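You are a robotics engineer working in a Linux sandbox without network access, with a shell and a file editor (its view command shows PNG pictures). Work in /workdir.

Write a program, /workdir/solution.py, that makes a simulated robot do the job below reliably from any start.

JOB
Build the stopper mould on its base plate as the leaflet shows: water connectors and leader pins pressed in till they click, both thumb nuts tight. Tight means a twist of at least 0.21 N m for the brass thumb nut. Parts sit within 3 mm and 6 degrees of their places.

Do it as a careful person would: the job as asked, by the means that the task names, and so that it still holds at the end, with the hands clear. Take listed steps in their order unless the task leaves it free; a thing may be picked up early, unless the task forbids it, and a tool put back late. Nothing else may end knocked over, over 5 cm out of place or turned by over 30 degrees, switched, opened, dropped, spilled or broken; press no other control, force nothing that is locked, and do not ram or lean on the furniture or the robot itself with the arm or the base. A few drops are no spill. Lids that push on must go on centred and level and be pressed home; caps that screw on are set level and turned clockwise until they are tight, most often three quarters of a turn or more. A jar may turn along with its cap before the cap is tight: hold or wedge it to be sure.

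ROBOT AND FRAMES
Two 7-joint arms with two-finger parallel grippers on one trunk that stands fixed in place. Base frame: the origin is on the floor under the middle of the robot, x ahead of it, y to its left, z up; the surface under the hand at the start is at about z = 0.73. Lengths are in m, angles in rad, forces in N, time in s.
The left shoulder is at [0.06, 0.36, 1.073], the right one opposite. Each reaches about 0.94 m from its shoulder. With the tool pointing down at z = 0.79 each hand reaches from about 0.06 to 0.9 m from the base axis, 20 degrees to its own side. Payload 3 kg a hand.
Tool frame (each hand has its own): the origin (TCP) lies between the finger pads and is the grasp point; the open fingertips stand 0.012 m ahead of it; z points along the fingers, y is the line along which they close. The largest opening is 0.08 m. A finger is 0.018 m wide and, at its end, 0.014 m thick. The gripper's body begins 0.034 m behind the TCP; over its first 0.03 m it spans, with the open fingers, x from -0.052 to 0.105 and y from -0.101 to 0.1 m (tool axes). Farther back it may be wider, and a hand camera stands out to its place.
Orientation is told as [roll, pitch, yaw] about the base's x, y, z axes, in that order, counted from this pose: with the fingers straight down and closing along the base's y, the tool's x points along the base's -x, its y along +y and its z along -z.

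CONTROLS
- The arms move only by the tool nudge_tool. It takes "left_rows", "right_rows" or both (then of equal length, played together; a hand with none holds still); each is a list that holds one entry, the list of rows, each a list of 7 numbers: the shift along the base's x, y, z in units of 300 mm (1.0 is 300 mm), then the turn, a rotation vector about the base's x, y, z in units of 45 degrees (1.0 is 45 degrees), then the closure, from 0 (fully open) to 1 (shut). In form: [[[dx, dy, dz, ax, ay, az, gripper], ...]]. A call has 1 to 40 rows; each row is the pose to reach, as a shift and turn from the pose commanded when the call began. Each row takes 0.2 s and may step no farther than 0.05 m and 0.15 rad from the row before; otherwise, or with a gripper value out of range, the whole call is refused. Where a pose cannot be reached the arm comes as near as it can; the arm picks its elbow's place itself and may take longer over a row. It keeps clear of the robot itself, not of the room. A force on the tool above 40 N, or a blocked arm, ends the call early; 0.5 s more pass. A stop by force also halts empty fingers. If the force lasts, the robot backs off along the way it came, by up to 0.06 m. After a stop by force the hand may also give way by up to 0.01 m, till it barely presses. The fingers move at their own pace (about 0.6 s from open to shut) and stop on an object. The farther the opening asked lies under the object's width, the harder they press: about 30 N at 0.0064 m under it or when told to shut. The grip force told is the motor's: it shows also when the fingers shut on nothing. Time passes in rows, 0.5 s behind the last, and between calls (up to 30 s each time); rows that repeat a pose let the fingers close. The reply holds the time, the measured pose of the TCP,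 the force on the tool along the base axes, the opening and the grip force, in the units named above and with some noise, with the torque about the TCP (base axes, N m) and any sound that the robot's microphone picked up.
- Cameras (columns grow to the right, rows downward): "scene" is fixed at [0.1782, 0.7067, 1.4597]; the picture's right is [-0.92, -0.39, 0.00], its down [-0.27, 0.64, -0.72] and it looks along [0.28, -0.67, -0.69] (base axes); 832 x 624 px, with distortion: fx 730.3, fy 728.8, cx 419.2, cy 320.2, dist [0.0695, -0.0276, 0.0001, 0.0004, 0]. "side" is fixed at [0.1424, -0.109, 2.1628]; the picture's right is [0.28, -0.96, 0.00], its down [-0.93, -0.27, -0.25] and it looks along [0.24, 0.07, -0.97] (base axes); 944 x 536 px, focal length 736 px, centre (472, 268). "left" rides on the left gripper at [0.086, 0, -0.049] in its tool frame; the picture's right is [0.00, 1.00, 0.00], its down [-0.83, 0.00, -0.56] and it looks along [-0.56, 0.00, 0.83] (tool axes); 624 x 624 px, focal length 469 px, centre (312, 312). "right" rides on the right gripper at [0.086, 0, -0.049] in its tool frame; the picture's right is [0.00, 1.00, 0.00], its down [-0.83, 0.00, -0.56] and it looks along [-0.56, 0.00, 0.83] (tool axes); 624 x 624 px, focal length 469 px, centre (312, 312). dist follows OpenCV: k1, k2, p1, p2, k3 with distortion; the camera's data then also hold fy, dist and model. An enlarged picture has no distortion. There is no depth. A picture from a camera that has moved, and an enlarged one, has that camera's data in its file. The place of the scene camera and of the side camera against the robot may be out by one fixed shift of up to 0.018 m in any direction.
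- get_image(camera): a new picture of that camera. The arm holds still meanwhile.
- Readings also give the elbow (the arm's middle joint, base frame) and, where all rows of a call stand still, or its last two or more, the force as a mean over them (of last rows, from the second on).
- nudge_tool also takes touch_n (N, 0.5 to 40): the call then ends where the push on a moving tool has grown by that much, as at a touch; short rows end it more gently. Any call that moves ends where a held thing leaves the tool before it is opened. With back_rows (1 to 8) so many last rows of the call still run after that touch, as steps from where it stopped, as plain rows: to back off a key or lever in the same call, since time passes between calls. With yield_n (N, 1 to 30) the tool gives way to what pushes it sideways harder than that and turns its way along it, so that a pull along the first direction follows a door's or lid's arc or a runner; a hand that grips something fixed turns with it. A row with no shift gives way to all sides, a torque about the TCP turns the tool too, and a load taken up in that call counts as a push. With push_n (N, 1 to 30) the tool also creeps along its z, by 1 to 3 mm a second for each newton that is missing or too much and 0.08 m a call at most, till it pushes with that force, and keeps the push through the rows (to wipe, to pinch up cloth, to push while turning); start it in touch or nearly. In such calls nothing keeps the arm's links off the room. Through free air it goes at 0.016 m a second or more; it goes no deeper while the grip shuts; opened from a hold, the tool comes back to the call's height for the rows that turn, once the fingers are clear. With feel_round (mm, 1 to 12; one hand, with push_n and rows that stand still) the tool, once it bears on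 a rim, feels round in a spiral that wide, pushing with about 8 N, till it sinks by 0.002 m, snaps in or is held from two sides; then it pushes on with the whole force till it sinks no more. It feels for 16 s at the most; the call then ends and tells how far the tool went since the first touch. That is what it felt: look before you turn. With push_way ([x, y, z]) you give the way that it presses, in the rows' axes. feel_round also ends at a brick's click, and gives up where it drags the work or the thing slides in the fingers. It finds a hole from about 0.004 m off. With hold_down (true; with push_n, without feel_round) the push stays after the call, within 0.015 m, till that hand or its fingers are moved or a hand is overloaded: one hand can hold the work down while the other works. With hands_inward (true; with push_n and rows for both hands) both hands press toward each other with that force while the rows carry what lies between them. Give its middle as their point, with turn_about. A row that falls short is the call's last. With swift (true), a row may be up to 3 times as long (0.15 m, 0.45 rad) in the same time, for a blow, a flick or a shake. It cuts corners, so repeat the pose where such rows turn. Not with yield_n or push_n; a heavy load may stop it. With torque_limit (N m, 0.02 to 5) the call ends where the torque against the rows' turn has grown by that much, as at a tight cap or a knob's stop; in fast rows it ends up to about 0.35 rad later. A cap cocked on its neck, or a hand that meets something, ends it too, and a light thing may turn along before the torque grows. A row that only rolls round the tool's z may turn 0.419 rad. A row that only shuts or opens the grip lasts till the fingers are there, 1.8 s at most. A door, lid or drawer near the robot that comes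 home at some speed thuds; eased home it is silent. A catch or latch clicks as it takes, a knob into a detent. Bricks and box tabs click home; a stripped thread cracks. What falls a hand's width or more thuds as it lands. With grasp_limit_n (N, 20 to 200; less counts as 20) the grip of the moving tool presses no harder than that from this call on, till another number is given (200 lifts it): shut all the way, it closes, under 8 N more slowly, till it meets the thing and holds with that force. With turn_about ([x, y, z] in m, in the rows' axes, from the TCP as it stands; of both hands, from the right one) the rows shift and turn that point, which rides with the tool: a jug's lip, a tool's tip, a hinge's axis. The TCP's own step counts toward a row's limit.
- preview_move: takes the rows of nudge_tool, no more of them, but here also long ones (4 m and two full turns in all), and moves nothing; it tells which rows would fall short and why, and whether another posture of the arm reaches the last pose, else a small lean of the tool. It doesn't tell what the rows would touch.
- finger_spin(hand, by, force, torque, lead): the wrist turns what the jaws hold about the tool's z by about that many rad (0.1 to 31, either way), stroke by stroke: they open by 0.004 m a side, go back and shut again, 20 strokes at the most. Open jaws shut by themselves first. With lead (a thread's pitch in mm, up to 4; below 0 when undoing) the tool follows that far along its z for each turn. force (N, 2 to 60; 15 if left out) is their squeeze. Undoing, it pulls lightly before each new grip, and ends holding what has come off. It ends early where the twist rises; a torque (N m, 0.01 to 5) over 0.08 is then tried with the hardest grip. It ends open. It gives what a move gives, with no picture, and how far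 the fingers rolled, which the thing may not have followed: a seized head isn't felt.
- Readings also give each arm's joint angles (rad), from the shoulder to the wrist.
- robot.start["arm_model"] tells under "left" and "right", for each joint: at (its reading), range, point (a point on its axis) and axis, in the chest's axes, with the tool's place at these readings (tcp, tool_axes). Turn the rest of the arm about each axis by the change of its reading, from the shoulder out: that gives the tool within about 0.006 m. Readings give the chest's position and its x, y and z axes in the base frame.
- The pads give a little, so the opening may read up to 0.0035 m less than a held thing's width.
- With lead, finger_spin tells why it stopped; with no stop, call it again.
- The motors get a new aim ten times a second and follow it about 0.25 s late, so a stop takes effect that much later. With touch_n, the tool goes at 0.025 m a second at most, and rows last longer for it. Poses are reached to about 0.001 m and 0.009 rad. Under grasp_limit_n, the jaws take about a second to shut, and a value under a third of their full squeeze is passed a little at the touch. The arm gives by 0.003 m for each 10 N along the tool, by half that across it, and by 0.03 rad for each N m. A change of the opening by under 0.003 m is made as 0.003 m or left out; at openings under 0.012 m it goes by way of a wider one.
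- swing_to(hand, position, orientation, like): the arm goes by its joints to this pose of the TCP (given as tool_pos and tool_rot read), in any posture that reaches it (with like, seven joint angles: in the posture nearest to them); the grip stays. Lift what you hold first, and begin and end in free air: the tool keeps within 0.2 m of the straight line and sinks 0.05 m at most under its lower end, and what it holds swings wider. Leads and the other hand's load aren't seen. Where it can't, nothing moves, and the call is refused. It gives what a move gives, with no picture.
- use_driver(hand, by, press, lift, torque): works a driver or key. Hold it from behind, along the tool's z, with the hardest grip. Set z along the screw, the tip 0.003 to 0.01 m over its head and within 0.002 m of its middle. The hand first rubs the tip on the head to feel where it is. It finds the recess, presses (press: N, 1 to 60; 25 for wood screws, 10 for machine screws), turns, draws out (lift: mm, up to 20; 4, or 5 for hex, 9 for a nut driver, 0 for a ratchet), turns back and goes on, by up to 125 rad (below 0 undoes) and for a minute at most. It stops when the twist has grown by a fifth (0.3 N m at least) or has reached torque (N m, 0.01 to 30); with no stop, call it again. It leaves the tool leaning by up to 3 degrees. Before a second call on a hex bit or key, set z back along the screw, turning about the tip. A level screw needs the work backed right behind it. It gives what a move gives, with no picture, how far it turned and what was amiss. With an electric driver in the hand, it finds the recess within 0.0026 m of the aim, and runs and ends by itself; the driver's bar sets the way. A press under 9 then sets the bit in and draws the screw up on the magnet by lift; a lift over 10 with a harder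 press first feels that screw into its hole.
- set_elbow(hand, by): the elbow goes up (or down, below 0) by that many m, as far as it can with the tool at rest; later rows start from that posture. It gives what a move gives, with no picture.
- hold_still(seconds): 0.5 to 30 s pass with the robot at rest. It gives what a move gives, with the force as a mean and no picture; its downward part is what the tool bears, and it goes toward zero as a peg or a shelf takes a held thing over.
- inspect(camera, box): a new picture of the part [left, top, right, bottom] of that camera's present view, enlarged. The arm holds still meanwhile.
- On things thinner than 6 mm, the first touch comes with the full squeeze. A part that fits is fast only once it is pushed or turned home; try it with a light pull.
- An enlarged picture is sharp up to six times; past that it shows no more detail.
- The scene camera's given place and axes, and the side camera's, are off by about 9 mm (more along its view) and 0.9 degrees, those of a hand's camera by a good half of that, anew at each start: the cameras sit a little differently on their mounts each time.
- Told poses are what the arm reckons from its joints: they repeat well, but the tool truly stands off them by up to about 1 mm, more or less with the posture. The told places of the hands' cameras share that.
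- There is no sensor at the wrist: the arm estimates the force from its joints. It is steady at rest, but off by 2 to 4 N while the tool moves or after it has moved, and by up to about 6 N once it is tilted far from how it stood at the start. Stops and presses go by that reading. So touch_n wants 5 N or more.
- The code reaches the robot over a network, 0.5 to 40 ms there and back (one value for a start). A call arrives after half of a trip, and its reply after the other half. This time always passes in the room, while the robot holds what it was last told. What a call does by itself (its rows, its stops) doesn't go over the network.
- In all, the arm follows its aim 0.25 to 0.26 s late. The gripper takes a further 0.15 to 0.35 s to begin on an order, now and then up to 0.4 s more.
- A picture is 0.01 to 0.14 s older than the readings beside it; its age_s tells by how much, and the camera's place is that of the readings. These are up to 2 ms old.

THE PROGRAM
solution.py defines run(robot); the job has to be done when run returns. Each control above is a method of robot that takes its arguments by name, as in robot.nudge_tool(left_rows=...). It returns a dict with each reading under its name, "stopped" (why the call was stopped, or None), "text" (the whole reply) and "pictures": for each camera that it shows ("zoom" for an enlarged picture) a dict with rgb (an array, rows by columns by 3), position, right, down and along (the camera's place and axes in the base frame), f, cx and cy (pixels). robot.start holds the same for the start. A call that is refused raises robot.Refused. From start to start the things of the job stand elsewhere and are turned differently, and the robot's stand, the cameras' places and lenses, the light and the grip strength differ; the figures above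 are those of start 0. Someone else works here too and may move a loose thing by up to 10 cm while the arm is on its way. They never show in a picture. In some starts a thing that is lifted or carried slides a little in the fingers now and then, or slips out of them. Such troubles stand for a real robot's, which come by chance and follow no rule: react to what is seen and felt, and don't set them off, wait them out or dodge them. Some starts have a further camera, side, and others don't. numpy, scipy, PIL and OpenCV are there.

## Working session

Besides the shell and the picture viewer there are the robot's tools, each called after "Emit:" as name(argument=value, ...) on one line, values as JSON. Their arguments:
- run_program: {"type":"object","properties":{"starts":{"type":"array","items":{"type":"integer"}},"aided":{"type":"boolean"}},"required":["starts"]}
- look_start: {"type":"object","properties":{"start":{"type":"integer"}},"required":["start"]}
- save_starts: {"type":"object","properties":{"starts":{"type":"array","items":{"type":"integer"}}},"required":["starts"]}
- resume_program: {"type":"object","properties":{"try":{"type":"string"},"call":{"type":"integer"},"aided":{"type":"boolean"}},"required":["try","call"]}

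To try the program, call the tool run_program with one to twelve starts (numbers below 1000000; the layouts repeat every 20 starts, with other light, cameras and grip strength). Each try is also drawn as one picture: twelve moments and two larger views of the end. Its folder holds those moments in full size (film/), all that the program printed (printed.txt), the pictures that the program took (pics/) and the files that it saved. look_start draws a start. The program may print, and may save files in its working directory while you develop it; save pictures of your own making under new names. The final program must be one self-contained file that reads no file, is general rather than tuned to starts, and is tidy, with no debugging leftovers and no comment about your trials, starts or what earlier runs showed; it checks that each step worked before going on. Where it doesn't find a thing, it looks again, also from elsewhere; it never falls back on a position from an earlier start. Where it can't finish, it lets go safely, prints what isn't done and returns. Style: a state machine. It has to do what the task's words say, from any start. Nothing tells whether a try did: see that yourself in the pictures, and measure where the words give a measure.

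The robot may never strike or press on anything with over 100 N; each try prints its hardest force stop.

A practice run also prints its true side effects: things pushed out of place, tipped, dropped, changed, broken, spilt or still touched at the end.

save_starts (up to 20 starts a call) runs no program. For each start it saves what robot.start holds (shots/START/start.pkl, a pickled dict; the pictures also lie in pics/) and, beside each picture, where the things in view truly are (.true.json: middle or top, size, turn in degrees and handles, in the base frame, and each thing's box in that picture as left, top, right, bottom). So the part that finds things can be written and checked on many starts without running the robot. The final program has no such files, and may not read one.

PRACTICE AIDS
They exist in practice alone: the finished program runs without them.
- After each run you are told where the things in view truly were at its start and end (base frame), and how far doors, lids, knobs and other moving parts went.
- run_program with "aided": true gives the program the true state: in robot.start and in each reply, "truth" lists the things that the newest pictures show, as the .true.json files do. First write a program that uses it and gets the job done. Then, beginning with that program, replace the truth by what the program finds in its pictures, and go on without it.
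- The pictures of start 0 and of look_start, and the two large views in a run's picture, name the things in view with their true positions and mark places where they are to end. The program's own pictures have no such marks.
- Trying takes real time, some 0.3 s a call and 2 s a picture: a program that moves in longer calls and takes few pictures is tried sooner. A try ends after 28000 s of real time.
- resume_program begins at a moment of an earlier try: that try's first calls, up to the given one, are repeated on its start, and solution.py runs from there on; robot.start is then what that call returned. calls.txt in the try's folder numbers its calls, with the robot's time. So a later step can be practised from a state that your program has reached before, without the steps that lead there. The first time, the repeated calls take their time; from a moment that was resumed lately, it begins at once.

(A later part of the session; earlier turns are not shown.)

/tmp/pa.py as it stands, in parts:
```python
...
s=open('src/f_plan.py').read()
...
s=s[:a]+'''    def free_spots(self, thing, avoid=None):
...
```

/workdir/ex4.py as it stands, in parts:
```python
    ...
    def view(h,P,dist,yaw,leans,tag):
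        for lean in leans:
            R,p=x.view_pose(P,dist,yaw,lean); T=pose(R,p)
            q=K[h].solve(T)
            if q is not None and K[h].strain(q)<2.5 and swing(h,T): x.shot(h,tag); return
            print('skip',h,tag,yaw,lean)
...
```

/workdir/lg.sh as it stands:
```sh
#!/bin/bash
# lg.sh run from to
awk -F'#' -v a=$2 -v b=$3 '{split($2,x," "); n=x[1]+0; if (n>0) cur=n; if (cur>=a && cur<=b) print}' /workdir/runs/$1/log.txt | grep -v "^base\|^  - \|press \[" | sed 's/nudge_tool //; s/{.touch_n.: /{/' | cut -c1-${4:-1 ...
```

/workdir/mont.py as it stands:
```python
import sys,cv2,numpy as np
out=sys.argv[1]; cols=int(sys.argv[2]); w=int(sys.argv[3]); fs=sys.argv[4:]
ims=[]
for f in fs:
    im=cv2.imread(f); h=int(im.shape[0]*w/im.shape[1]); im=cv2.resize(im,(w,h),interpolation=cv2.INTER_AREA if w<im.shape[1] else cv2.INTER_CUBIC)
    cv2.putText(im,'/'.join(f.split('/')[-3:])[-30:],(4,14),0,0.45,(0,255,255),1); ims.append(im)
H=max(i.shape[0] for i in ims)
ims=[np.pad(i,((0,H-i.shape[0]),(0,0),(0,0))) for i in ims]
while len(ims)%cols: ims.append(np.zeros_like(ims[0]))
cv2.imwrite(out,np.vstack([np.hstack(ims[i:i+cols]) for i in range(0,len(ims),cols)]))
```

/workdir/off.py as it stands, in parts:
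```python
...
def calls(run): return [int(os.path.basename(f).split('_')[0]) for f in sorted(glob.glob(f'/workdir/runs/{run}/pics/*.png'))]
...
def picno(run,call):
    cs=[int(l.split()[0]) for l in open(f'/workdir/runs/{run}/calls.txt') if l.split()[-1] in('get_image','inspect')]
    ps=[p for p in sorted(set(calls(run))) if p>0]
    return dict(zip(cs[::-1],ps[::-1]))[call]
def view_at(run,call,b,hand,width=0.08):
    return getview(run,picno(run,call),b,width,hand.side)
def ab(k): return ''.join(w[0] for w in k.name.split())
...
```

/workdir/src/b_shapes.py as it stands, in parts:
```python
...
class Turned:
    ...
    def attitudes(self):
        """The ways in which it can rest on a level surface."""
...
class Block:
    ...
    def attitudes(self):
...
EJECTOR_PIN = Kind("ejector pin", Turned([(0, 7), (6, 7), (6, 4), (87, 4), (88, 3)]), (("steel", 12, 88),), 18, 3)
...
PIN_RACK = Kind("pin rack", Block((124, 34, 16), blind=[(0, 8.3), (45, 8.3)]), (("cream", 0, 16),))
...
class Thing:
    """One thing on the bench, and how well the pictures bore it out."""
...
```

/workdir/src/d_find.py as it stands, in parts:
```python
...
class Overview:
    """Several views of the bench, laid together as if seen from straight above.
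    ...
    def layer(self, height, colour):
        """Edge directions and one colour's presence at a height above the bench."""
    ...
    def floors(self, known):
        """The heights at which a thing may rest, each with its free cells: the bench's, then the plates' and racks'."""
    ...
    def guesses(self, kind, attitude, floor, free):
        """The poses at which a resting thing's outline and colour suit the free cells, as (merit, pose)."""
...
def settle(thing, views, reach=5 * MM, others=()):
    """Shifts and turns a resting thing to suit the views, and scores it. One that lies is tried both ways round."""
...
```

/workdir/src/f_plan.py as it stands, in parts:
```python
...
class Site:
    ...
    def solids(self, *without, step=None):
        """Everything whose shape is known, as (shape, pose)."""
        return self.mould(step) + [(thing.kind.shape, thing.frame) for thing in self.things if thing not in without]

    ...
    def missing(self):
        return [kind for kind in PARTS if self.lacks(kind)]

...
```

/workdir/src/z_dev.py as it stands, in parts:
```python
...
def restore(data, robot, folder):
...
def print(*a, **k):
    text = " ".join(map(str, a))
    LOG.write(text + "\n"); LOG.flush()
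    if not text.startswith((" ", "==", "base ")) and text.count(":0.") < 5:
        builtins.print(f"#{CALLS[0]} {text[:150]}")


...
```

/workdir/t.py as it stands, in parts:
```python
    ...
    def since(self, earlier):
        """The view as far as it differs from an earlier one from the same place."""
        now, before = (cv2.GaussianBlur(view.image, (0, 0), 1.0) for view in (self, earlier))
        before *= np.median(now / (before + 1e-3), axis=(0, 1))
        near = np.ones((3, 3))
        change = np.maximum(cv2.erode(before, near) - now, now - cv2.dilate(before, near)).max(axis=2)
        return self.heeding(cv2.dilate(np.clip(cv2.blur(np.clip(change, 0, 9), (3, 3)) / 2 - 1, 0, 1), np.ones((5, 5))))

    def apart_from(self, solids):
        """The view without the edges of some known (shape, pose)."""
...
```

Emit:
run_program(starts=[3,5,7], aided=true)

```text
start 3: the program ran to its end; ended at 2797 s after 1659 calls; force stops 1, the hardest at 40 N; side effects: none; picture: runs/021_start3/film.png
truly, at the start (base frame, m): black ejector plate middle [0.384, 0.329, 0.737], turned -92.0 degrees; red retainer plate middle [0.481, 0.297, 0.735], turned 105.0 degrees; silver core plate middle [0.576, 0.347, 0.739], turned -86.0 degrees; blue clamp plate middle [0.736, 0.406, 0.735], turned -93.0 degrees; ejector pin middle [0.64, -0.117, 0.779], turned -90.0 degrees; copper core middle [0.402, -0.049, 0.747], turned -162.0 degrees; ejector pin middle [0.64, -0.162, 0.779], turned -90.0 degrees; copper core middle [0.678, -0.232, 0.747], turned 46.0 degrees; ejector pin middle [0.64, -0.207, 0.779], turned -90.0 degrees; copper core middle [0.413, -0.124, 0.747], turned -166.0 degrees; yellow return spring middle [0.617, 0.165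, 0.742], turned 94.0 degrees; green riser block middle [0.445, 0.456, 0.755], turned -108.0 degrees; yellow return spring middle [0.379, 0.004, 0.742], turned -170.0 degrees; green riser block middle [0.374, 0.127, 0.755], turned 6.0 degrees; black leader pin middle [0.362, -0.342, 0.738], turned -175.0 degrees; brass thumb nut middle [0.662, 0.065, 0.744], turned -167.0 degrees
truly, at the end (base frame, m): black ejector plate middle [0.51, 0.06, 0.753], turned -90.0 degrees; red retainer plate middle [0.481, 0.297, 0.735], turned 105.0 degrees; silver core plate middle [0.576, 0.347, 0.739], turned -86.0 degrees; blue clamp plate middle [0.736, 0.406, 0.735], turned -93.0 degrees; ejector pin middle [0.72, -0.111, 0.736], turned -12.0 degrees; copper core middle [0.402, -0.049, 0.747], turned -162.0 degrees; ejector pin middle [0.51, 0.086, 0.798], turned -12.0 degrees; copper core middle [0.585, -0.072, 0.747], turned 46.0 degrees; ejector pin middle [0.51, 0.06, 0.798], turned -71.0 degrees; copper core middle [0.413, -0.124, 0.747], turned -166.0 degrees; yellow return spring middle [0.617, 0.165, 0.742], turned 94.0 degrees; green riser block middle [0.445, 0.456, 0.755], turned -108.0 degrees; yellow return spring middle [0.379, 0.004, 0.742], turned -170.0 degrees; green riser block middle [0.374, 0.127, 0.755], turned 6.0 degrees; black leader pin middle [0.362, -0.342, 0.738], turned -175.0 degrees; brass thumb nut middle [0.662, 0.065, 0.744], turned -167.0 degrees
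#114 take: the right hand does not hold the blue connector as it should
[ WARN:0@213.280] global loadsave.cpp:1063 imwrite_ Unsupported depth image for selected encoder is fallbacked to CV_8U.
#234 take: DROP ejector pin from 0.13 at [ 640.6 -117.7]
#346 take: the ejector pin is not where it was
#482 choose: no ejector pin is to be seen
#600 take: DROP copper core from 0.16 at [586.2 -72.7]
#861 choose: no ejector pin is to be seen
#982 shove: there is no way to take the ejector pin
#1019 shove: there is no way to take the ejector pin
#1055 shove: there is no way to take the ejector pin
#1105 shove: there is no way to take the ejector pin
#1205 choose: no ejector pin is to be seen
#1341 take: the left hand does not hold the ejector pin as it should
#1459 choose: no ejector pin is to be seen
#1580 the right arm could not swing (it found no way there; nothing moved)
#1593 shove: there is no way to take the ejector pin
#1606 shove: there is no way to take the ejector pin
#1622 shove: there is no way to take the ejector pin
#1646 shove: there is no way to take the ejector pin
#1658 shove: there is no way to take the ejector pin
#1659 Not done: ejector pin, red retainer plate, return spring, return spring, riser block, riser block, silver core plate, leader pin, leader pin, copper c

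start 5: the program ran to its end; ended at 1244 s after 700 calls; force stops 0; side effects: none; picture: runs/021_start5/film.png
truly, at the start (base frame, m): black ejector plate middle [0.461, 0.254, 0.737], turned -84.0 degrees; red retainer plate middle [0.75, 0.07, 0.735], turned 38.0 degrees; silver core plate middle [0.65, 0.324, 0.739], turned -90.0 degrees; blue clamp plate middle [0.732, 0.349, 0.735], turned -88.0 degrees; ejector pin middle [0.74, -0.117, 0.779], turned -90.0 degrees; copper core middle [0.435, -0.02, 0.747], turned -144.0 degrees; ejector pin middle [0.74, -0.162, 0.779], turned -90.0 degrees; copper core middle [0.455, 0.081, 0.747], turned 71.0 degrees; ejector pin middle [0.74, -0.207, 0.779], turned -90.0 degrees; copper core middle [0.512, -0.174, 0.747], turned 79.0 degrees; yellow return spring middle [0.697, -0.069, 0.742], turned -57.0 degrees; green riser block middle [0.552, 0.529, 0.755], turned 82.0 degrees; yellow return spring middle [0.48, -0.104, 0.742], turned 48.0 degrees; green riser block middle [0.52, 0.383, 0.755], turned 16.0 degrees; black leader pin middle [0.577, -0.334, 0.738], turned 150.0 degrees; brass thumb nut middle [0.563, -0.124, 0.744], turned -122.0 degrees
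truly, at the end (base frame, m): black ejector plate middle [0.61, 0.06, 0.753], turned -90.0 degrees; red retainer plate middle [0.75, 0.07, 0.735], turned 38.0 degrees; silver core plate middle [0.65, 0.324, 0.739], turned -90.0 degrees; blue clamp plate middle [0.732, 0.349, 0.735], turned -88.0 degrees; ejector pin middle [0.752, -0.08, 0.745], turned 35.0 degrees; copper core middle [0.435, -0.02, 0.747], turned -144.0 degrees; ejector pin middle [0.61, 0.086, 0.798], turned -71.0 degrees; copper core middle [0.455, 0.081, 0.747], turned 71.0 degrees; ejector pin middle [0.61, 0.06, 0.798], turned -47.0 degrees; copper core middle [0.512, -0.174, 0.747], turned 79.0 degrees; yellow return spring middle [0.697, -0.069, 0.742], turned -57.0 degrees; green riser block middle [0.552, 0.529, 0.755], turned 82.0 degrees; yellow return spring middle [0.48, -0.104, 0.742], turned 48.0 degrees; green riser block middle [0.52, 0.383, 0.755], turned 16.0 degrees; black leader pin middle [0.577, -0.334, 0.738], turned 150.0 degrees; brass thumb nut middle [0.563, -0.124, 0.744], turned -122.0 degrees
#207 take: DROP ejector pin from 0.13 at [ 739.3 -207.8]
[ WARN:0@389.320] global loadsave.cpp:1063 imwrite_ Unsupported depth image for selected encoder is fallbacked to CV_8U.
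#241 take: DROP ejector pin from 0.03 at [ 739.2 -161.2]
#276 take: DROP ejector pin from 0.03 at [ 740.  -117.1]
#374 choose: no ejector pin is to be seen
#476 choose: no ejector pin is to be seen
#530 shove: there is no way to take the ejector pin
#598 shove: there is no way to take the ejector pin
#625 shove: there is no way to take the ejector pin
#650 shove: there is no way to take the ejector pin
#677 shove: there is no way to take the ejector pin
#699 shove: there is no way to take the ejector pin
#700 Not done: ejector pin, red retainer plate, return spring, return spring, riser block, riser block, silver core plate, leader pin, leader pin, copper c

start 7: the program ran to its end; ended at 497 s after 286 calls; force stops 8, the hardest at 47 N; side effects: md ejector is still touched; picture: runs/021_start7/film.png
truly, at the start (base frame, m): black ejector plate middle [0.465, 0.219, 0.737], turned -95.0 degrees; red retainer plate middle [0.569, 0.237, 0.735], turned -102.0 degrees; silver core plate middle [0.753, 0.316, 0.739], turned -3.0 degrees; blue clamp plate middle [0.695, 0.471, 0.735], turned 170.0 degrees; ejector pin middle [0.74, -0.167, 0.779], turned -90.0 degrees; copper core middle [0.577, -0.189, 0.747], turned -115.0 degrees; ejector pin middle [0.74, -0.212, 0.779], turned -90.0 degrees; copper core middle [0.454, -0.107, 0.747], turned -48.0 degrees; ejector pin middle [0.74, -0.257, 0.779], turned -90.0 degrees; copper core middle [0.478, -0.263, 0.747], turned 120.0 degrees; yellow return spring middle [0.461, -0.043, 0.742], turned -142.0 degrees; green riser block middle [0.461, 0.342, 0.755], turned 110.0 degrees; yellow return spring middle [0.546, -0.25, 0.742], turned -40.0 degrees; green riser block middle [0.74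, 0.015, 0.755], turned 153.0 degrees; black leader pin middle [0.63, -0.43, 0.738], turned 87.0 degrees; brass thumb nut middle [0.772, -0.382, 0.744], turned -7.0 degrees
truly, at the end (base frame, m): black ejector plate middle [0.61, 0.01, 0.761], turned -90.0 degrees; red retainer plate middle [0.569, 0.237, 0.735], turned -102.0 degrees; silver core plate middle [0.753, 0.316, 0.739], turned -3.0 degrees; blue clamp plate middle [0.695, 0.471, 0.735], turned 170.0 degrees; ejector pin middle [0.74, -0.167, 0.779], turned -90.0 degrees; copper core middle [0.577, -0.189, 0.747], turned -115.0 degrees; ejector pin middle [0.74, -0.212, 0.779], turned -90.0 degrees; copper core middle [0.454, -0.107, 0.747], turned -48.0 degrees; ejector pin middle [0.74, -0.257, 0.779], turned -90.0 degrees; copper core middle [0.478, -0.263, 0.747], turned 120.0 degrees; yellow return spring middle [0.461, -0.043, 0.742], turned -142.0 degrees; green riser block middle [0.461, 0.342, 0.755], turned 110.0 degrees; yellow return spring middle [0.546, -0.25, 0.742], turned -40.0 degrees; green riser block middle [0.74, 0.015, 0.755], turned 153.0 degrees; black leader pin middle [0.63, -0.43, 0.738], turned 87.0 degrees; brass thumb nut middle [0.772, -0.382, 0.744], turned -7.0 degrees
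[ WARN:0@299.529] global loadsave.cpp:1063 imwrite_ Unsupported depth image for selected encoder is fallbacked to CV_8U.
#235 check: the black ejector plate sits 5 mm too high
#251 take: the right hand was held up (stopped in row 4 (right hand): the force on the tool passed its limit at 46 N (the readings are from after the stop)
#253 set_aside: the right hand was held up (stopped in row 2 (right hand): the force on the tool passed its limit at 43 N (the readings are from after the 
#255 carry_over: the right hand was held up (stopped in row 2 (right hand): the force on the tool passed its limit at 42 N (the readings are from after the
#257 set_aside: the right hand was held up (stopped in row 2 (right hand): the force on the tool passed its limit at 44 N (the readings are from after the 
#259 carry_over: the right hand was held up (stopped in row 2 (right hand): the force on the tool passed its limit at 42 N (the readings are from after the
#261 set_aside: the right hand was held up (stopped in row 3 (right hand): the held thing left the tool; the commanded pose is now the measured one)
#283 take: the right hand was held up (stopped in row 4 (right hand): the force on the tool passed its limit at 46 N (the readings are from after the stop)
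#285 set_aside: the right hand was held up (stopped in row 2 (right hand): the force on the tool passed its limit at 47 N (the readings are from after the 
#286 finish: the right hand was held up (stopped in row 2 (right hand): the force on the tool passed its limit at 46 N (the readings are from after the sto
#286 Not done: black ejector plate, ejector pin, ejector pin, ejector pin, red retainer plate, return spring, return spring, riser block, riser block, silv
```

```bash
cd /workdir && ./lg.sh 021_start7 195 256 210; ls runs/021_start7/dev_02[12345]*
```

```text
    #198 t=345 right {8} z=0.801 F=[-1.1, 1.3, 0.8] w=0.0076 g=43.9  
    #199 held: near 0.76 far 0.76 [1.5  0.63] shift [-1.06  0.58  0.9 ] turn 0.6
    #201 t=349 right {10} z=0.785 F=[-1.2, 0.6, 4.6] w=0.0076 g=43.9  
    short 8.6
    #205 t=355 right {} z=0.7772 F=[-0.8, -0.3, 9.9] w=0.0076 g=43.9  {'heard': 'snap'}
    #209 t=360 right {} z=0.7768 F=[0.4, 1.1, 0.4] w=0.0166 g=0.1  
    #211 check: score 0.88 shift [ 0.07 -0.04  0.27] tilt 0.3 base [0.01 0.19 0.42]
== #211 take 2 black ejector plate left>left aside=False
    #216 take: score 0.79 edges 0.88 moved [ 0.43 -1.62  0.  ] turn 0.3
    #218 t=376 left {8} z=0.7473 F=[1.2, -1.6, 3.0] w=0.0634 g=0.1  
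    #219 t=377 left {} z=0.7473 F=[-0.2, -2.0, 5.6] w=0.0556 g=44.0  
    #223 t=388 left {8} z=0.8275 F=[2.9, -1.4, -1.3] w=0.0556 g=44.4  
    #224 held: near 0.49 far 0.51 [0.96 0.15] shift [0.62 0.25 0.58] turn 0.1
    #226 t=394 left {10} z=0.7769 F=[2.1, -1.7, -1.6] w=0.0556 g=44.2  
    short -0.8
    #227 t=395 left {} z=0.777 F=[2.2, -1.0, 0.4] w=0.0646 g=0.0  
    #229 check: score 0.79 shift [-0.03 -0.57  4.8 ] tilt 3.6 base [-0.06 -0.38 -0.58]
    #232 check: score 0.59 shift [ 0.09 -0.06  4.36] tilt 3.8 base [-0.31  0.    0.34]
    #235 check: score 0.58 shift [-0.19 -0.25  4.94] tilt 3.2 base [-0.27 -0.07 -0.17]
check: the black ejector plate sits 5 mm too high
rb:0.83 rb:0.82 rrp:0.79 lr:0.78 bcp:0.77 pr:0.76 scp:0.73 ep:0.76 ep:0.71 ep:0.66 rs:0.95 tn:0.95 tn:0.95 rs:0.95 cc:0.87 cc:0.87 cc:0.86 lp:0.76 lp:0.66 bep:0.79
== #244 take 2 black ejector plate right>right aside=False
    #247 take: score 0.61 edges 0.61 moved [-0.51  1.33  0.  ] turn 0.2
    #249 t=430 right {8} z=0.7691 F=[-1.4, 1.1, -0.2] w=0.0601 g=0.2  
    #250 t=431 right {} z=0.769 F=[1.8, 0.3, 1.1] w=0.0558 g=43.5  
    #251 t=432 right {} z=0.7729 F=[0.1, -2.7, 8.1] w=0.0556 g=43.8 the force on the tool passed its limit at 46 N (the readings are from after the stop); the 
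take: the right hand was held up (stopped in row 4 (right hand): the force on the tool passed its limit at 46 N (the readings are from after the stop); the commanded pose is now the measured one)
    #253 t=436 right {} z=0.773 F=[3.7, 3.5, -4.6] w=0.0556 g=44.0 the force on the tool passed its limit at 43 N (the readings are from after the stop); the 
set_aside: the right hand was held up (stopped in row 2 (right hand): the force on the tool passed its limit at 43 N (the readings are from after the stop); the commanded pose is now the measured one)
    #255 t=438 right {} z=0.7734 F=[4.6, 3.5, -5.4] w=0.0556 g=43.8 the force on the tool passed its limit at 42 N (the readings are from after the stop); the 
carry_over: the right hand was held up (stopped in row 2 (right hand): the force on the tool passed its limit at 42 N (the readings are from after the stop); the commanded pose is now the measured one)
runs/021_start7/dev_0211_check.jpg
runs/021_start7/dev_0216_take.jpg
runs/021_start7/dev_0224_held.jpg
runs/021_start7/dev_0229_check.jpg
runs/021_start7/dev_0232_check.jpg
runs/021_start7/dev_0235_check.jpg
runs/021_start7/dev_0247_take.jpg
```

```bash
cd /workdir && python3 mont.py v/m1.png 3 520 runs/021_start7/dev_0224_held.jpg runs/021_start7/dev_0229_check.jpg runs/021_start7/dev_0235_check.jpg; grep -h "black ejector plate.*>\|short" runs/01[5-9]_*/log.txt runs/021*/log.txt | grep -A1 "black" | grep -v "^--" | paste - - | cut -c1-110
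```

```text
== #221 take 2 black ejector plate left>right aside=False	== #267 take 2 black ejector plate right>right aside
== #280 take 2 black ejector plate right>right aside=False	== #292 take 2 black ejector plate right>right asid
== #304 take 2 black ejector plate right>right aside=False	== #316 take 2 black ejector plate right>right asid
== #328 take 2 black ejector plate right>right aside=False	== #340 take 2 black ejector plate right>right asid
== #352 take 2 black ejector plate right>right aside=False	    short 8.2
== #167 take 2 black ejector plate left>left aside=False	    short -0.5
== #195 take 2 black ejector plate right>right aside=False	    short -1.2
== #279 take 2 black ejector plate right>right aside=False	    short -1.1
== #206 take 2 black ejector plate right>right aside=False	    short -0.8
== #223 take 2 black ejector plate left>left aside=False	    short -1.0
== #248 take 2 black ejector plate right>right aside=False	    short -1.3
== #228 take 2 black ejector plate right>right aside=False	    short -1.8
== #205 take 2 black ejector plate left>left aside=False	== #230 take 2 black ejector plate left>left aside=Fa
== #251 take 2 black ejector plate left>left aside=False	    short -1.2
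== #266 take 2 black ejector plate left>left aside=False	== #295 take 2 black ejector plate right>right aside=
    short -0.9	== #201 take 2 black ejector plate right>right aside=False
    short 5.2	== #178 take 2 black ejector plate left>left aside=False
    short -1.3	== #211 take 2 black ejector plate left>left aside=False
    short -0.8	== #244 take 2 black ejector plate right>right aside=False
== #275 take 2 black ejector plate right>right aside=False	
```

View /workdir/v/m1.png

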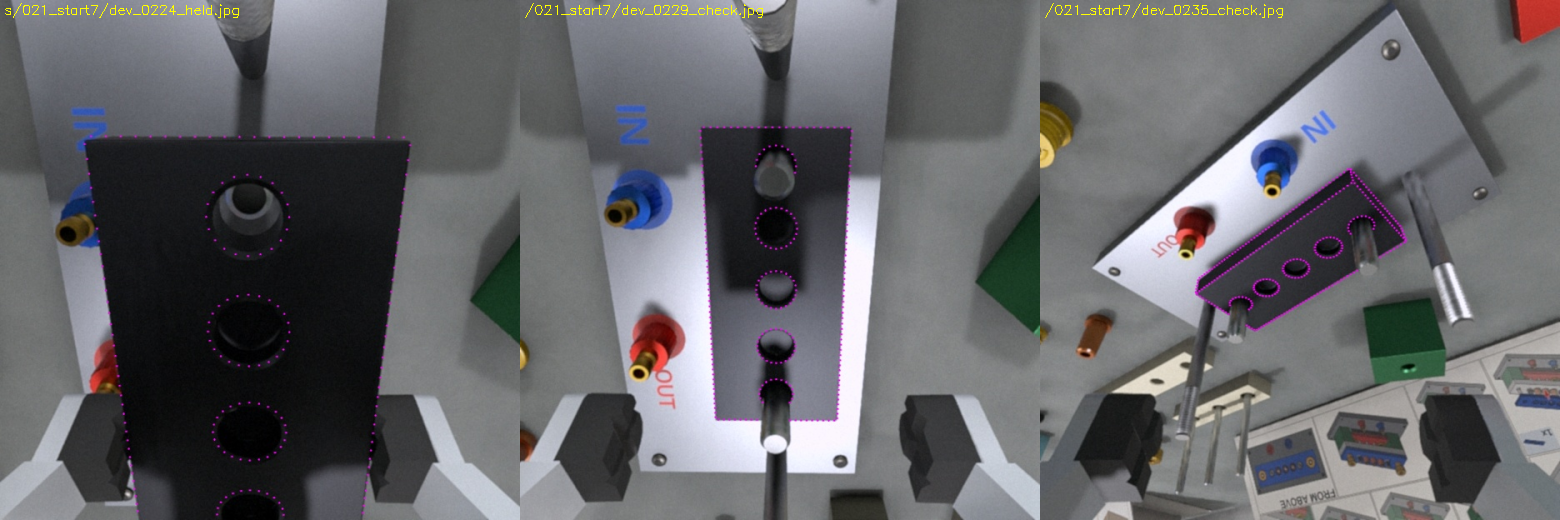

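```bash
cd /workdir && ./lg.sh 021_start3 225 480 150 | grep -v ":0\..*:0\." | head -50; ./lg.sh 021_start5 205 530 150 | grep "exam\|DROP\|take:" ; ls runs/021_start3/*masks* runs/021_start5/*masks* | head -30 | tr '\n' ' '
```

```text
    #227 take: score 0.86 edges 0.86 moved [ 0.54 -0.34  0.  ] turn 0.0
    #229 t=392 right {8} z=0.8164 F=[-2.0, -0.3, 2.2] w=0.0158 g=0.1  
    #230 t=394 right {} z=0.8159 F=[-0.7, -1.0, 1.5] w=0.0073 g=29.1  
    #234 t=398 right {} z=0.9459 F=[-1.4, -1.9, 2.3] w=0.0193 g=0.2  {'heard': 'thud'}
take: DROP ejector pin from 0.13 at [ 640.6 -117.7]
    #235 t=400 right {} z=0.9458 F=[-1.4, -1.8, 2.2] w=0.0 g=20.6  
    #236 t=401 right {} z=0.9458 F=[-1.3, -1.9, 2.3] w=0.0079 g=0.0  
    #247 exam: ejector pin lead 1.00 score 0.14 at [ 642.06 -117.28  777.98] rise 0.95 moved [1.37 0.69 0.18]
    #251 exam: ejector pin lead 0.40 score 0.23 at [ 843.91 -219.08  734.38] rise -0.04 moved [4.33 7.48 0.  ]
    #255 exam: ejector pin lead 0.33 score 0.43 at [ 807.99 -141.    734.38] rise -0.04 moved [ 3.69 -0.66  0.  ]
    #259 exam: ejector pin lead 0.29 score 0.48 at [ 807.44 -189.6   734.38] rise -0.04 moved [1.85 4.25 0.  ]
    #281 exam: ejector pin lead 0.60 score 0.07 at [ 638.88 -120.36  777.79] rise 1.00 moved [-2.11  0.01  0.  ]
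    #285 exam: ejector pin lead 0.37 score 0.46 at [ 652.22 -455.38  782.5 ] rise 0.96 moved [1.93 5.61 9.71]
    #290 exam: ejector pin lead 0.28 score 0.06 at [629.15 634.46 734.38] rise -0.04 moved [-0.81  1.05  0.  ]
    #294 exam: ejector pin lead 0.28 score 0.33 at [439.5   75.85 800.  ] rise -0.95 moved [-2.94 -1.13 11.21]
    #331 exam: ejector pin lead 0.36 score 0.16 at [ 443.12 -479.78  772.79] rise 1.00 moved [4.73 6.51 0.  ]
    #335 exam: ejector pin lead 0.33 score 0.48 at [ 452.72 -442.94  740.08] rise 0.08 moved [0.1  0.95 5.69]
    #339 exam: ejector pin lead 0.32 score 0.37 at [ 490.46 -443.95  734.38] rise -0.04 moved [-26.58   0.65   0.  ]
    #343 exam: ejector pin lead 0.29 score 0.30 at [ 541.33 -452.45  772.79] rise 1.00 moved [-3.11 -6.15  0.  ]
== #343 take 3 ejector pin right>right aside=False
    #346 take: score 0.21 edges 0.20 moved [-5.19 -6.16  0.  ] turn 0.0
take: the ejector pin is not where it was
    #358 exam: ejector pin lead 1.00 score 0.15 at [ 637.88 -167.    771.76] rise 0.95 moved [-2.64 -4.62 -6.03]
    #363 exam: ejector pin lead 0.31 score 0.39 at [735.88  70.79 734.38] rise -0.04 moved [-0.31 -0.52  0.  ]
    #368 exam: ejector pin lead 0.30 score 0.29 at [ 650.44 -450.09  734.38] rise -0.04 moved [-3.98  5.89  0.  ]
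    #373 exam: ejector pin lead 0.29 score 0.38 at [734.41  89.24 734.38] rise -0.04 moved [-1.99 -5.08  0.  ]
    #376 exam: ejector pin lead 0.28 score 0.21 at [877.1   38.79 772.79] rise 1.00 moved [7.15 0.87 0.  ]
    #398 exam: ejector pin lead 0.32 score 0.27 at [ 447.47 -471.09  772.79] rise 1.00 moved [5.04 4.8  0.  ]
    #403 exam: ejector pin lead 0.29 score 0.05 at [629.36 632.35 734.38] rise -0.04 moved [-0.88  1.92  0.  ]
    #407 exam: ejector pin lead 0.23 score 0.14 at [662.98 585.89 734.38] rise -0.04 moved [ 0.21 -5.35  0.  ]
    #412 exam: ejector pin lead 0.21 score 0.13 at [ 411.98 -460.78  734.38] rise -0.04 moved [-1.27  1.29  0.  ]
    #450 exam: ejector pin lead 0.32 score 0.35 at [ 454.39 -443.55  734.38] rise -0.04 moved [-1.1 -5.   0. ]
    #454 exam: ejector pin lead 0.29 score 0.39 at [ 459.4  -479.17  734.38] rise -0.04 moved [-3.68  5.16  0.  ]
    #458 exam: ejector pin lead 0.28 score 0.42 at [ 495.45 -453.35  772.27] rise -0.94 moved [-0.94 -1.31 -0.53]
    #462 exam: ejector pin lead 0.26 score 0.03 at [ 267.57 -135.9   772.79] rise 1.00 moved [ 7.98 -0.44  0.  ]
    #466 exam: ejector pin lead 0.24 score 0.31 at [ 632.26 -444.9   779.97] rise 0.96 moved [-1.43  1.84  7.18]
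== #466 take 3 ejector pin right>right aside=False
    #469 take: score 0.86 edges 0.86 moved [-0.19 -0.17  0.  ] turn 0.0
    #471 t=777 right {8} z=0.8161 F=[-0.2, -0.7, 1.0] w=0.0161 g=0.0  
    #472 t=778 right {} z=0.8161 F=[-0.2, -0.7, 0.8] w=0.0073 g=29.2  
    #476 t=791 right {8} z=0.8551 F=[-1.1, -0.6, -0.5] w=0.0073 g=28.8  
    #477 held: near 0.73 far 0.73 [0.45 0.31] shift [ 0.29  0.31 -0.15] turn 0.3
    #479 t=795 right {10} z=0.8348 F=[-1.0, 0.1, 2.6] w=0.0073 g=29.7  
    short -0.1
    #480 t=796 right {} z=0.8336 F=[0.5, 1.7, 0.1] w=0.0163 g=0.1  
take: DROP ejector pin from 0.13 at [ 739.3 -207.8]
    #219 take: score 0.56 edges 0.56 moved [-0.31 -0.18  0.  ] turn 0.0
    #236 take: score 0.83 edges 0.82 moved [0.22 0.97 0.  ] turn 0.0
take: DROP ejector pin from 0.03 at [ 739.2 -161.2]
    #254 take: score 0.85 edges 0.85 moved [0.65 1.25 0.  ] turn 0.0
    #271 take: score 0.79 edges 0.79 moved [0.09 0.93 0.  ] turn 0.0
take: DROP ejector pin from 0.03 at [ 740.  -117.1]
    #290 exam: ejector pin lead 1.00 score 0.15 at [ 735.49 -112.74  777.81] rise 1.00 moved [-3.98  4.1   0.  ]
    #292 exam: ejector pin lead 0.33 score 0.32 at [923.26 -17.65 772.81] rise 1.00 moved [-3.92  1.86  0.  ]
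    #294 exam: ejector pin lead 0.30 score 0.40 at [922.4    0.43 734.4 ] rise -0.04 moved [-1.34 -2.17  0.  ]
    #316 exam: ejector pin lead 0.60 score 0.33 at [ 736.52 -113.27  771.91] rise 0.96 moved [-2.89  4.54 -5.9 ]
    #318 exam: ejector pin lead 0.35 score 0.49 at [949.18 -72.55 734.4 ] rise -0.04 moved [-4.54  7.73  0.  ]
    #322 exam: ejector pin lead 0.33 score 0.34 at [ 557.67 -445.56  734.4 ] rise -0.04 moved [-0.18 -7.75  0.  ]
    #326 exam: ejector pin lead 0.32 score 0.28 at [ 558.05 -483.02  734.4 ] rise -0.04 moved [-0.03  2.06  0.  ]
    #362 exam: ejector pin lead 0.39 score 0.30 at [ 546.32 -484.15  762.31] rise 0.96 moved [  7.09   0.45 -10.5 ]
    #366 exam: ejector pin lead 0.30 score 0.42 at [ 556.88 -441.71  741.52] rise 0.01 moved [3.39 1.79 7.12]
    #370 exam: ejector pin lead 0.29 score 0.14 at [ 620.49 -478.94  772.81] rise 1.00 moved [2.43 5.21 0.  ]
    #374 exam: ejector pin lead 0.25 score 0.27 at [ 634.56 -450.51  734.4 ] rise -0.04 moved [  8.8   -9.06 -38.41]
    #384 exam: ejector pin lead 0.28 score 0.31 at [923.45 -17.66 772.81] rise 1.00 moved [-4.85  1.02  0.  ]
    #386 exam: ejector pin lead 0.28 score 0.27 at [928.03 -53.76 772.81] rise 1.00 moved [-4.37 11.98  0.  ]
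    #388 exam: ejector pin lead 0.25 score 0.24 at [928.03 -33.43 772.81] rise 1.00 moved [-2.53  5.91  0.  ]
    #390 exam: ejector pin lead 0.24 score 0.39 at [914.64  -0.59 734.4 ] rise -0.04 moved [-1.71 -0.89  0.  ]
    #412 exam: ejector pin lead 0.45 score 0.31 at [ 553.81 -441.81  734.4 ] rise -0.04 moved [ 5.88 -4.42  0.  ]
    #416 exam: ejector pin lead 0.31 score 0.25 at [ 546.74 -470.87  772.81] rise 1.00 moved [5.16 4.54 0.  ]
    #418 exam: ejector pin lead 0.28 score 0.26 at [929.7  -42.86 772.81] rise 1.00 moved [-1.89 22.85  0.  ]
    #420 exam: ejector pin lead 0.24 score 0.27 at [930.33 -45.36 772.81] rise 1.00 moved [ 3.75 -5.64  0.  ]
    #422 exam: ejector pin lead 0.23 score 0.25 at [867.95 -33.75 772.81] rise -1.00 moved [-5.56  3.84  0.  ]
    #459 exam: ejector pin lead 0.42 score 0.19 at [486.64 630.93 734.4 ] rise -0.04 moved [5.22 3.21 0.  ]
    #463 exam: ejector pin lead 0.33 score 0.28 at [473.58 596.38 769.77] rise 0.97 moved [-3.16 -2.8  -3.05]
    #467 exam: ejector pin lead 0.26 score 0.30 at [897.91 120.96 772.81] rise -1.00 moved [ 2.05 -1.76  0.  ]
    #472 exam: ejector pin lead 0.26 score 0.32 at [ 553.82 -441.43  734.4 ] rise -0.04 moved [ 0.1  -3.87  0.  ]
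    #476 exam: ejector pin lead 0.24 score 0.23 at [ 546.68 -473.32  772.81] rise 1.00 moved [-1.31 -0.48  0.  ]
    #486 exam: ejector pin lead 0.39 score 0.28 at [947.74 -61.25 734.4 ] rise -0.04 moved [-2.86 -1.95  0.  ]
    #488 exam: ejector pin lead 0.29 score 0.32 at [925.4  -18.65 772.81] rise 1.00 moved [-0.73  0.54  0.  ]
    #490 exam: ejector pin lead 0.26 score 0.27 at [927.86 -43.04 772.81] rise 1.00 moved [-3.64 22.46  0.  ]
    #492 exam: ejector pin lead 0.23 score 0.41 at [945.   -27.77 734.4 ] rise -0.04 moved [-3.36  5.98  0.  ]
    #512 exam: ejector pin lead 0.32 score 0.52 at [950.89 -90.41 734.4 ] rise -0.04 moved [-2.04 -7.95  0.  ]
    #516 exam: ejector pin lead 0.30 score 0.15 at [ 541.65 -476.03  772.81] rise 1.00 moved [-0.01  1.49  0.  ]
    #520 exam: ejector pin lead 0.29 score 0.31 at [ 630.76 -443.34  734.4 ] rise -0.04 moved [-5.48 -1.03  0.  ]
    #524 exam: ejector pin lead 0.27 score 0.34 at [ 567.15 -480.32  734.4 ] rise -0.04 moved [-11.57  -0.8    0.  ]
    #526 exam: ejector pin lead 0.27 score 0.29 at [927.25 -53.51 772.81] rise 1.00 moved [-5.3  11.62  0.  ]
    #530 exam: ejector pin lead 0.26 score 0.26 at [ 639.73 -467.59  772.81] rise 1.00 moved [-20.52   7.7    0.  ]
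runs/021_start3/dev_0123_masks.jpg runs/021_start3/dev_0243_masks.jpg runs/021_start3/dev_0276_masks.jpg runs/021_start3/dev_0354_masks.jpg runs/021_start3/dev_0393_masks.jpg runs/021_start3/dev_0491_masks.jpg runs/021_start3/dev_0518_masks.jpg runs/021_start3/dev_0609_masks.jpg runs/021_start3/dev_0648_masks.jpg runs/021_start3/dev_0755_masks.jpg runs/021_start3/dev_0792_masks.jpg runs/021_start3/dev_0869_masks.jpg runs/021_start3/dev_0910_masks.jpg runs/021_start3/dev_0991_masks.jpg runs/021_start3/dev_1027_masks.jpg runs/021_start3/dev_1063_masks.jpg runs/021_start3/dev_1113_masks.jpg runs/021_start3/dev_1138_masks.jpg runs/021_start3/dev_1214_masks.jpg runs/021_start3/dev_1241_masks.jpg runs/021_start3/dev_1353_masks.jpg runs/021_start3/dev_1374_masks.jpg runs/021_start3/dev_1467_masks.jpg runs/021_start3/dev_1507_masks.jpg runs/021_start3/dev_1602_masks.jpg runs/021_start3/dev_1614_masks.jpg runs/021_start3/dev_1630_masks.jpg runs/021_start3/dev_1654_masks.jpg runs/021_start5/dev_0216_masks.jpg runs/021_start5/dev_0251_masks.jpg 
```

```bash
cd /workdir && python3 - <<'E'
import cv2,numpy as np,glob
fs=['runs/021_start3/dev_0243_masks.jpg', sorted(glob.glob('runs/021_start5/dev_028*_masks.jpg'))[0]]
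cv2.imwrite('v/m1.png',np.vstack([cv2.resize(cv2.imread(f),(1560,520)) for f in fs]))
E
```

```text
(no output)
```

View /workdir/v/m1.png

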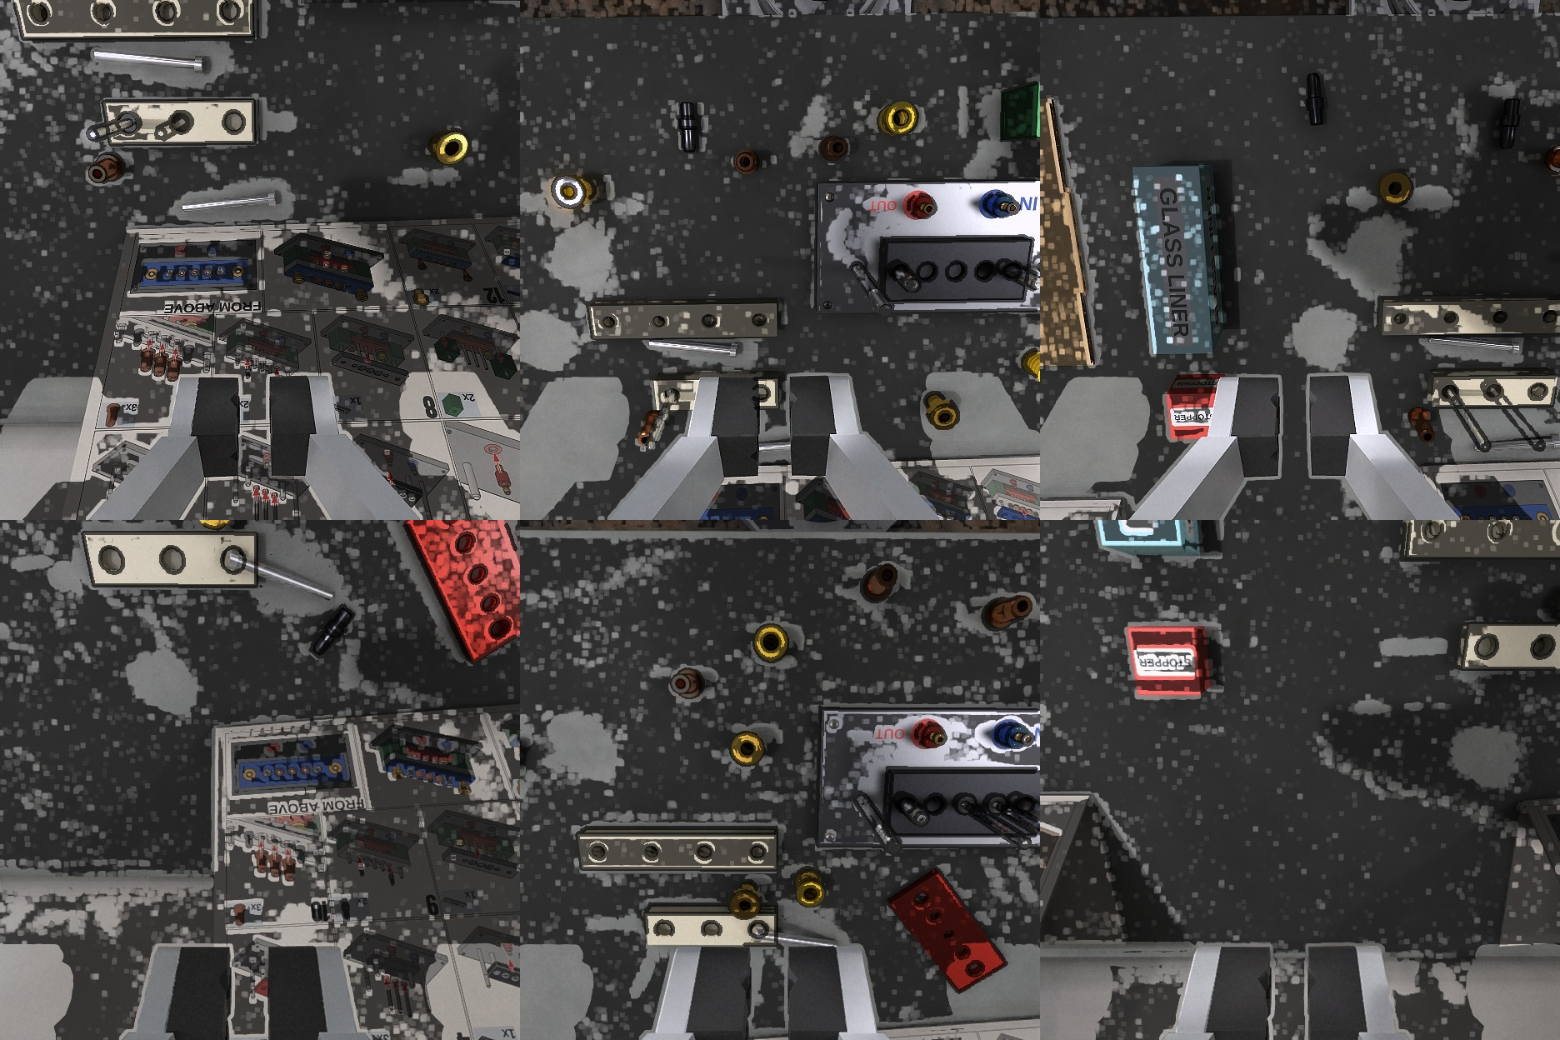

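```bash
cd /workdir && cat > dbg.py <<'E'
exec(open('off.py').read())
def search_views(run,call):
    """builder at the search state at or before call, and (view, earlier) pairs taken in it"""
    fs=sorted(glob.glob(f'/workdir/runs/{run}/state_*.pkl')); n=lambda f:int(os.path.basename(f)[6:10])
    i=max(i for i,f in enumerate(fs) if n(f)<=call and ('_search' in f or '_survey' in f)); b=restore(open(fs[i],'rb').read(),None,os.path.dirname(fs[i]))
    rows=[l.split() for l in open(f'/workdir/runs/{run}/calls.txt')]; out=[]
    for r in rows:
        if r[-1]=='get_image' and n(fs[i])<int(r[0])<=n(fs[i+1]):
            f=glob.glob(f'/workdir/runs/{run}/pics/{picno(run,int(r[0])):03d}_*.png')[0]; h=[h for h in b.hands if h.side in f][0]
            v=view_at(run,int(r[0]),b,h,h.width); st=min(b.site.stations,key=lambda s:np.linalg.norm(s.view.eye-v.eye)); out.append((v,st.view))
    return b,out
E
cat > /tmp/a.py <<'E'
exec(open('dbg.py').read())
b,P=search_views('021_start3',243); site=b.site
print([ (ab(t.kind),t.middle*1e3) for t in site.things if t.kind in (EJECTOR_PIN,PIN_RACK)], site.missing[0].name)
views=[v for v,e in P]
fresh=[v.since(e).apart_from(site.solids()) for v,e in P]
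ov=Overview(fresh,site.level,site.area)
fl=ov.floors(site.known)
G=[(g[0],att,h,Thing(EJECTOR_PIN,g[1])) for att in EJECTOR_PIN.shape.attitudes() for h,free in fl for g in ov.guesses(EJECTOR_PIN,att,h,free)]
G.sort(key=lambda g:-g[0]); print(len(G))
for i,(m,att,h,t) in enumerate(G):
    if i<6 or (att=='lying' and h==0): print(i,f'{m:.2f}',att,round(h,3),t.middle*1e3,f'{settle(t,ov.views).score:.2f}' )
L=ov.layer(0.004,'steel'); cv2.imwrite('v/m1.png',np.hstack([np.clip(np.hypot(L[...,0],L[...,1])*255,0,255),np.clip(L[...,2]*255,0,255),fl[0][1]*255.]))
E
python3 /tmp/a.py
```

```text
[('pr', array([ 640.84, -163.35,  736.79])), ('ep', array([ 640.8 , -207.45,  777.79])), ('ep', array([ 640.52, -162.38,  777.79]))] ejector pin
87
0 0.49 upright 0.0 [ 788.   -208.39  772.79] 0.22
1 0.48 lying 0.0 [ 807.5  -197.89  734.38] 0.29
2 0.45 upright 0.0 [833.   -10.39 772.79] 0.10
3 0.45 upright 0.016 [441.5  106.61 788.79] 0.00
4 0.44 upright 0.0 [836.   -83.89 772.79] 0.14
5 0.44 upright 0.0 [740.    21.11 772.79] 0.04
18 0.35 lying 0.0 [380.   -68.89 734.38] 0.00
19 0.34 lying 0.0 [ 806.   -152.89  734.38] 0.19
20 0.34 lying 0.0 [398.    88.61 734.38] 0.18
21 0.34 lying 0.0 [390.5  -73.39 734.38] 0.00
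22 0.33 lying 0.0 [381.5   87.11 734.38] 0.04
23 0.32 lying 0.0 [ 806.   -140.89  734.38] 0.33
24 0.32 lying 0.0 [ 482.   -341.89  734.38] 0.01
26 0.31 lying 0.0 [753.5   -1.39 734.38] 0.21
28 0.31 lying 0.0 [692.    57.11 734.38] 0.02
30 0.31 lying 0.0 [ 596.   -205.39  734.38] 0.11
32 0.31 lying 0.0 [ 494.   -340.39  734.38] 0.01
33 0.30 lying 0.0 [ 468.5  -343.39  734.38] 0.02
34 0.30 lying 0.0 [ 840.5  -227.89  734.38] 0.40
35 0.30 lying 0.0 [812.    37.61 734.38] 0.13
36 0.30 lying 0.0 [746.   -10.39 734.38] 0.20[ WARN:0@3.691] global loadsave.cpp:1063 imwrite_ Unsupported depth image for selected encoder is fallbacked to CV_8U.
```

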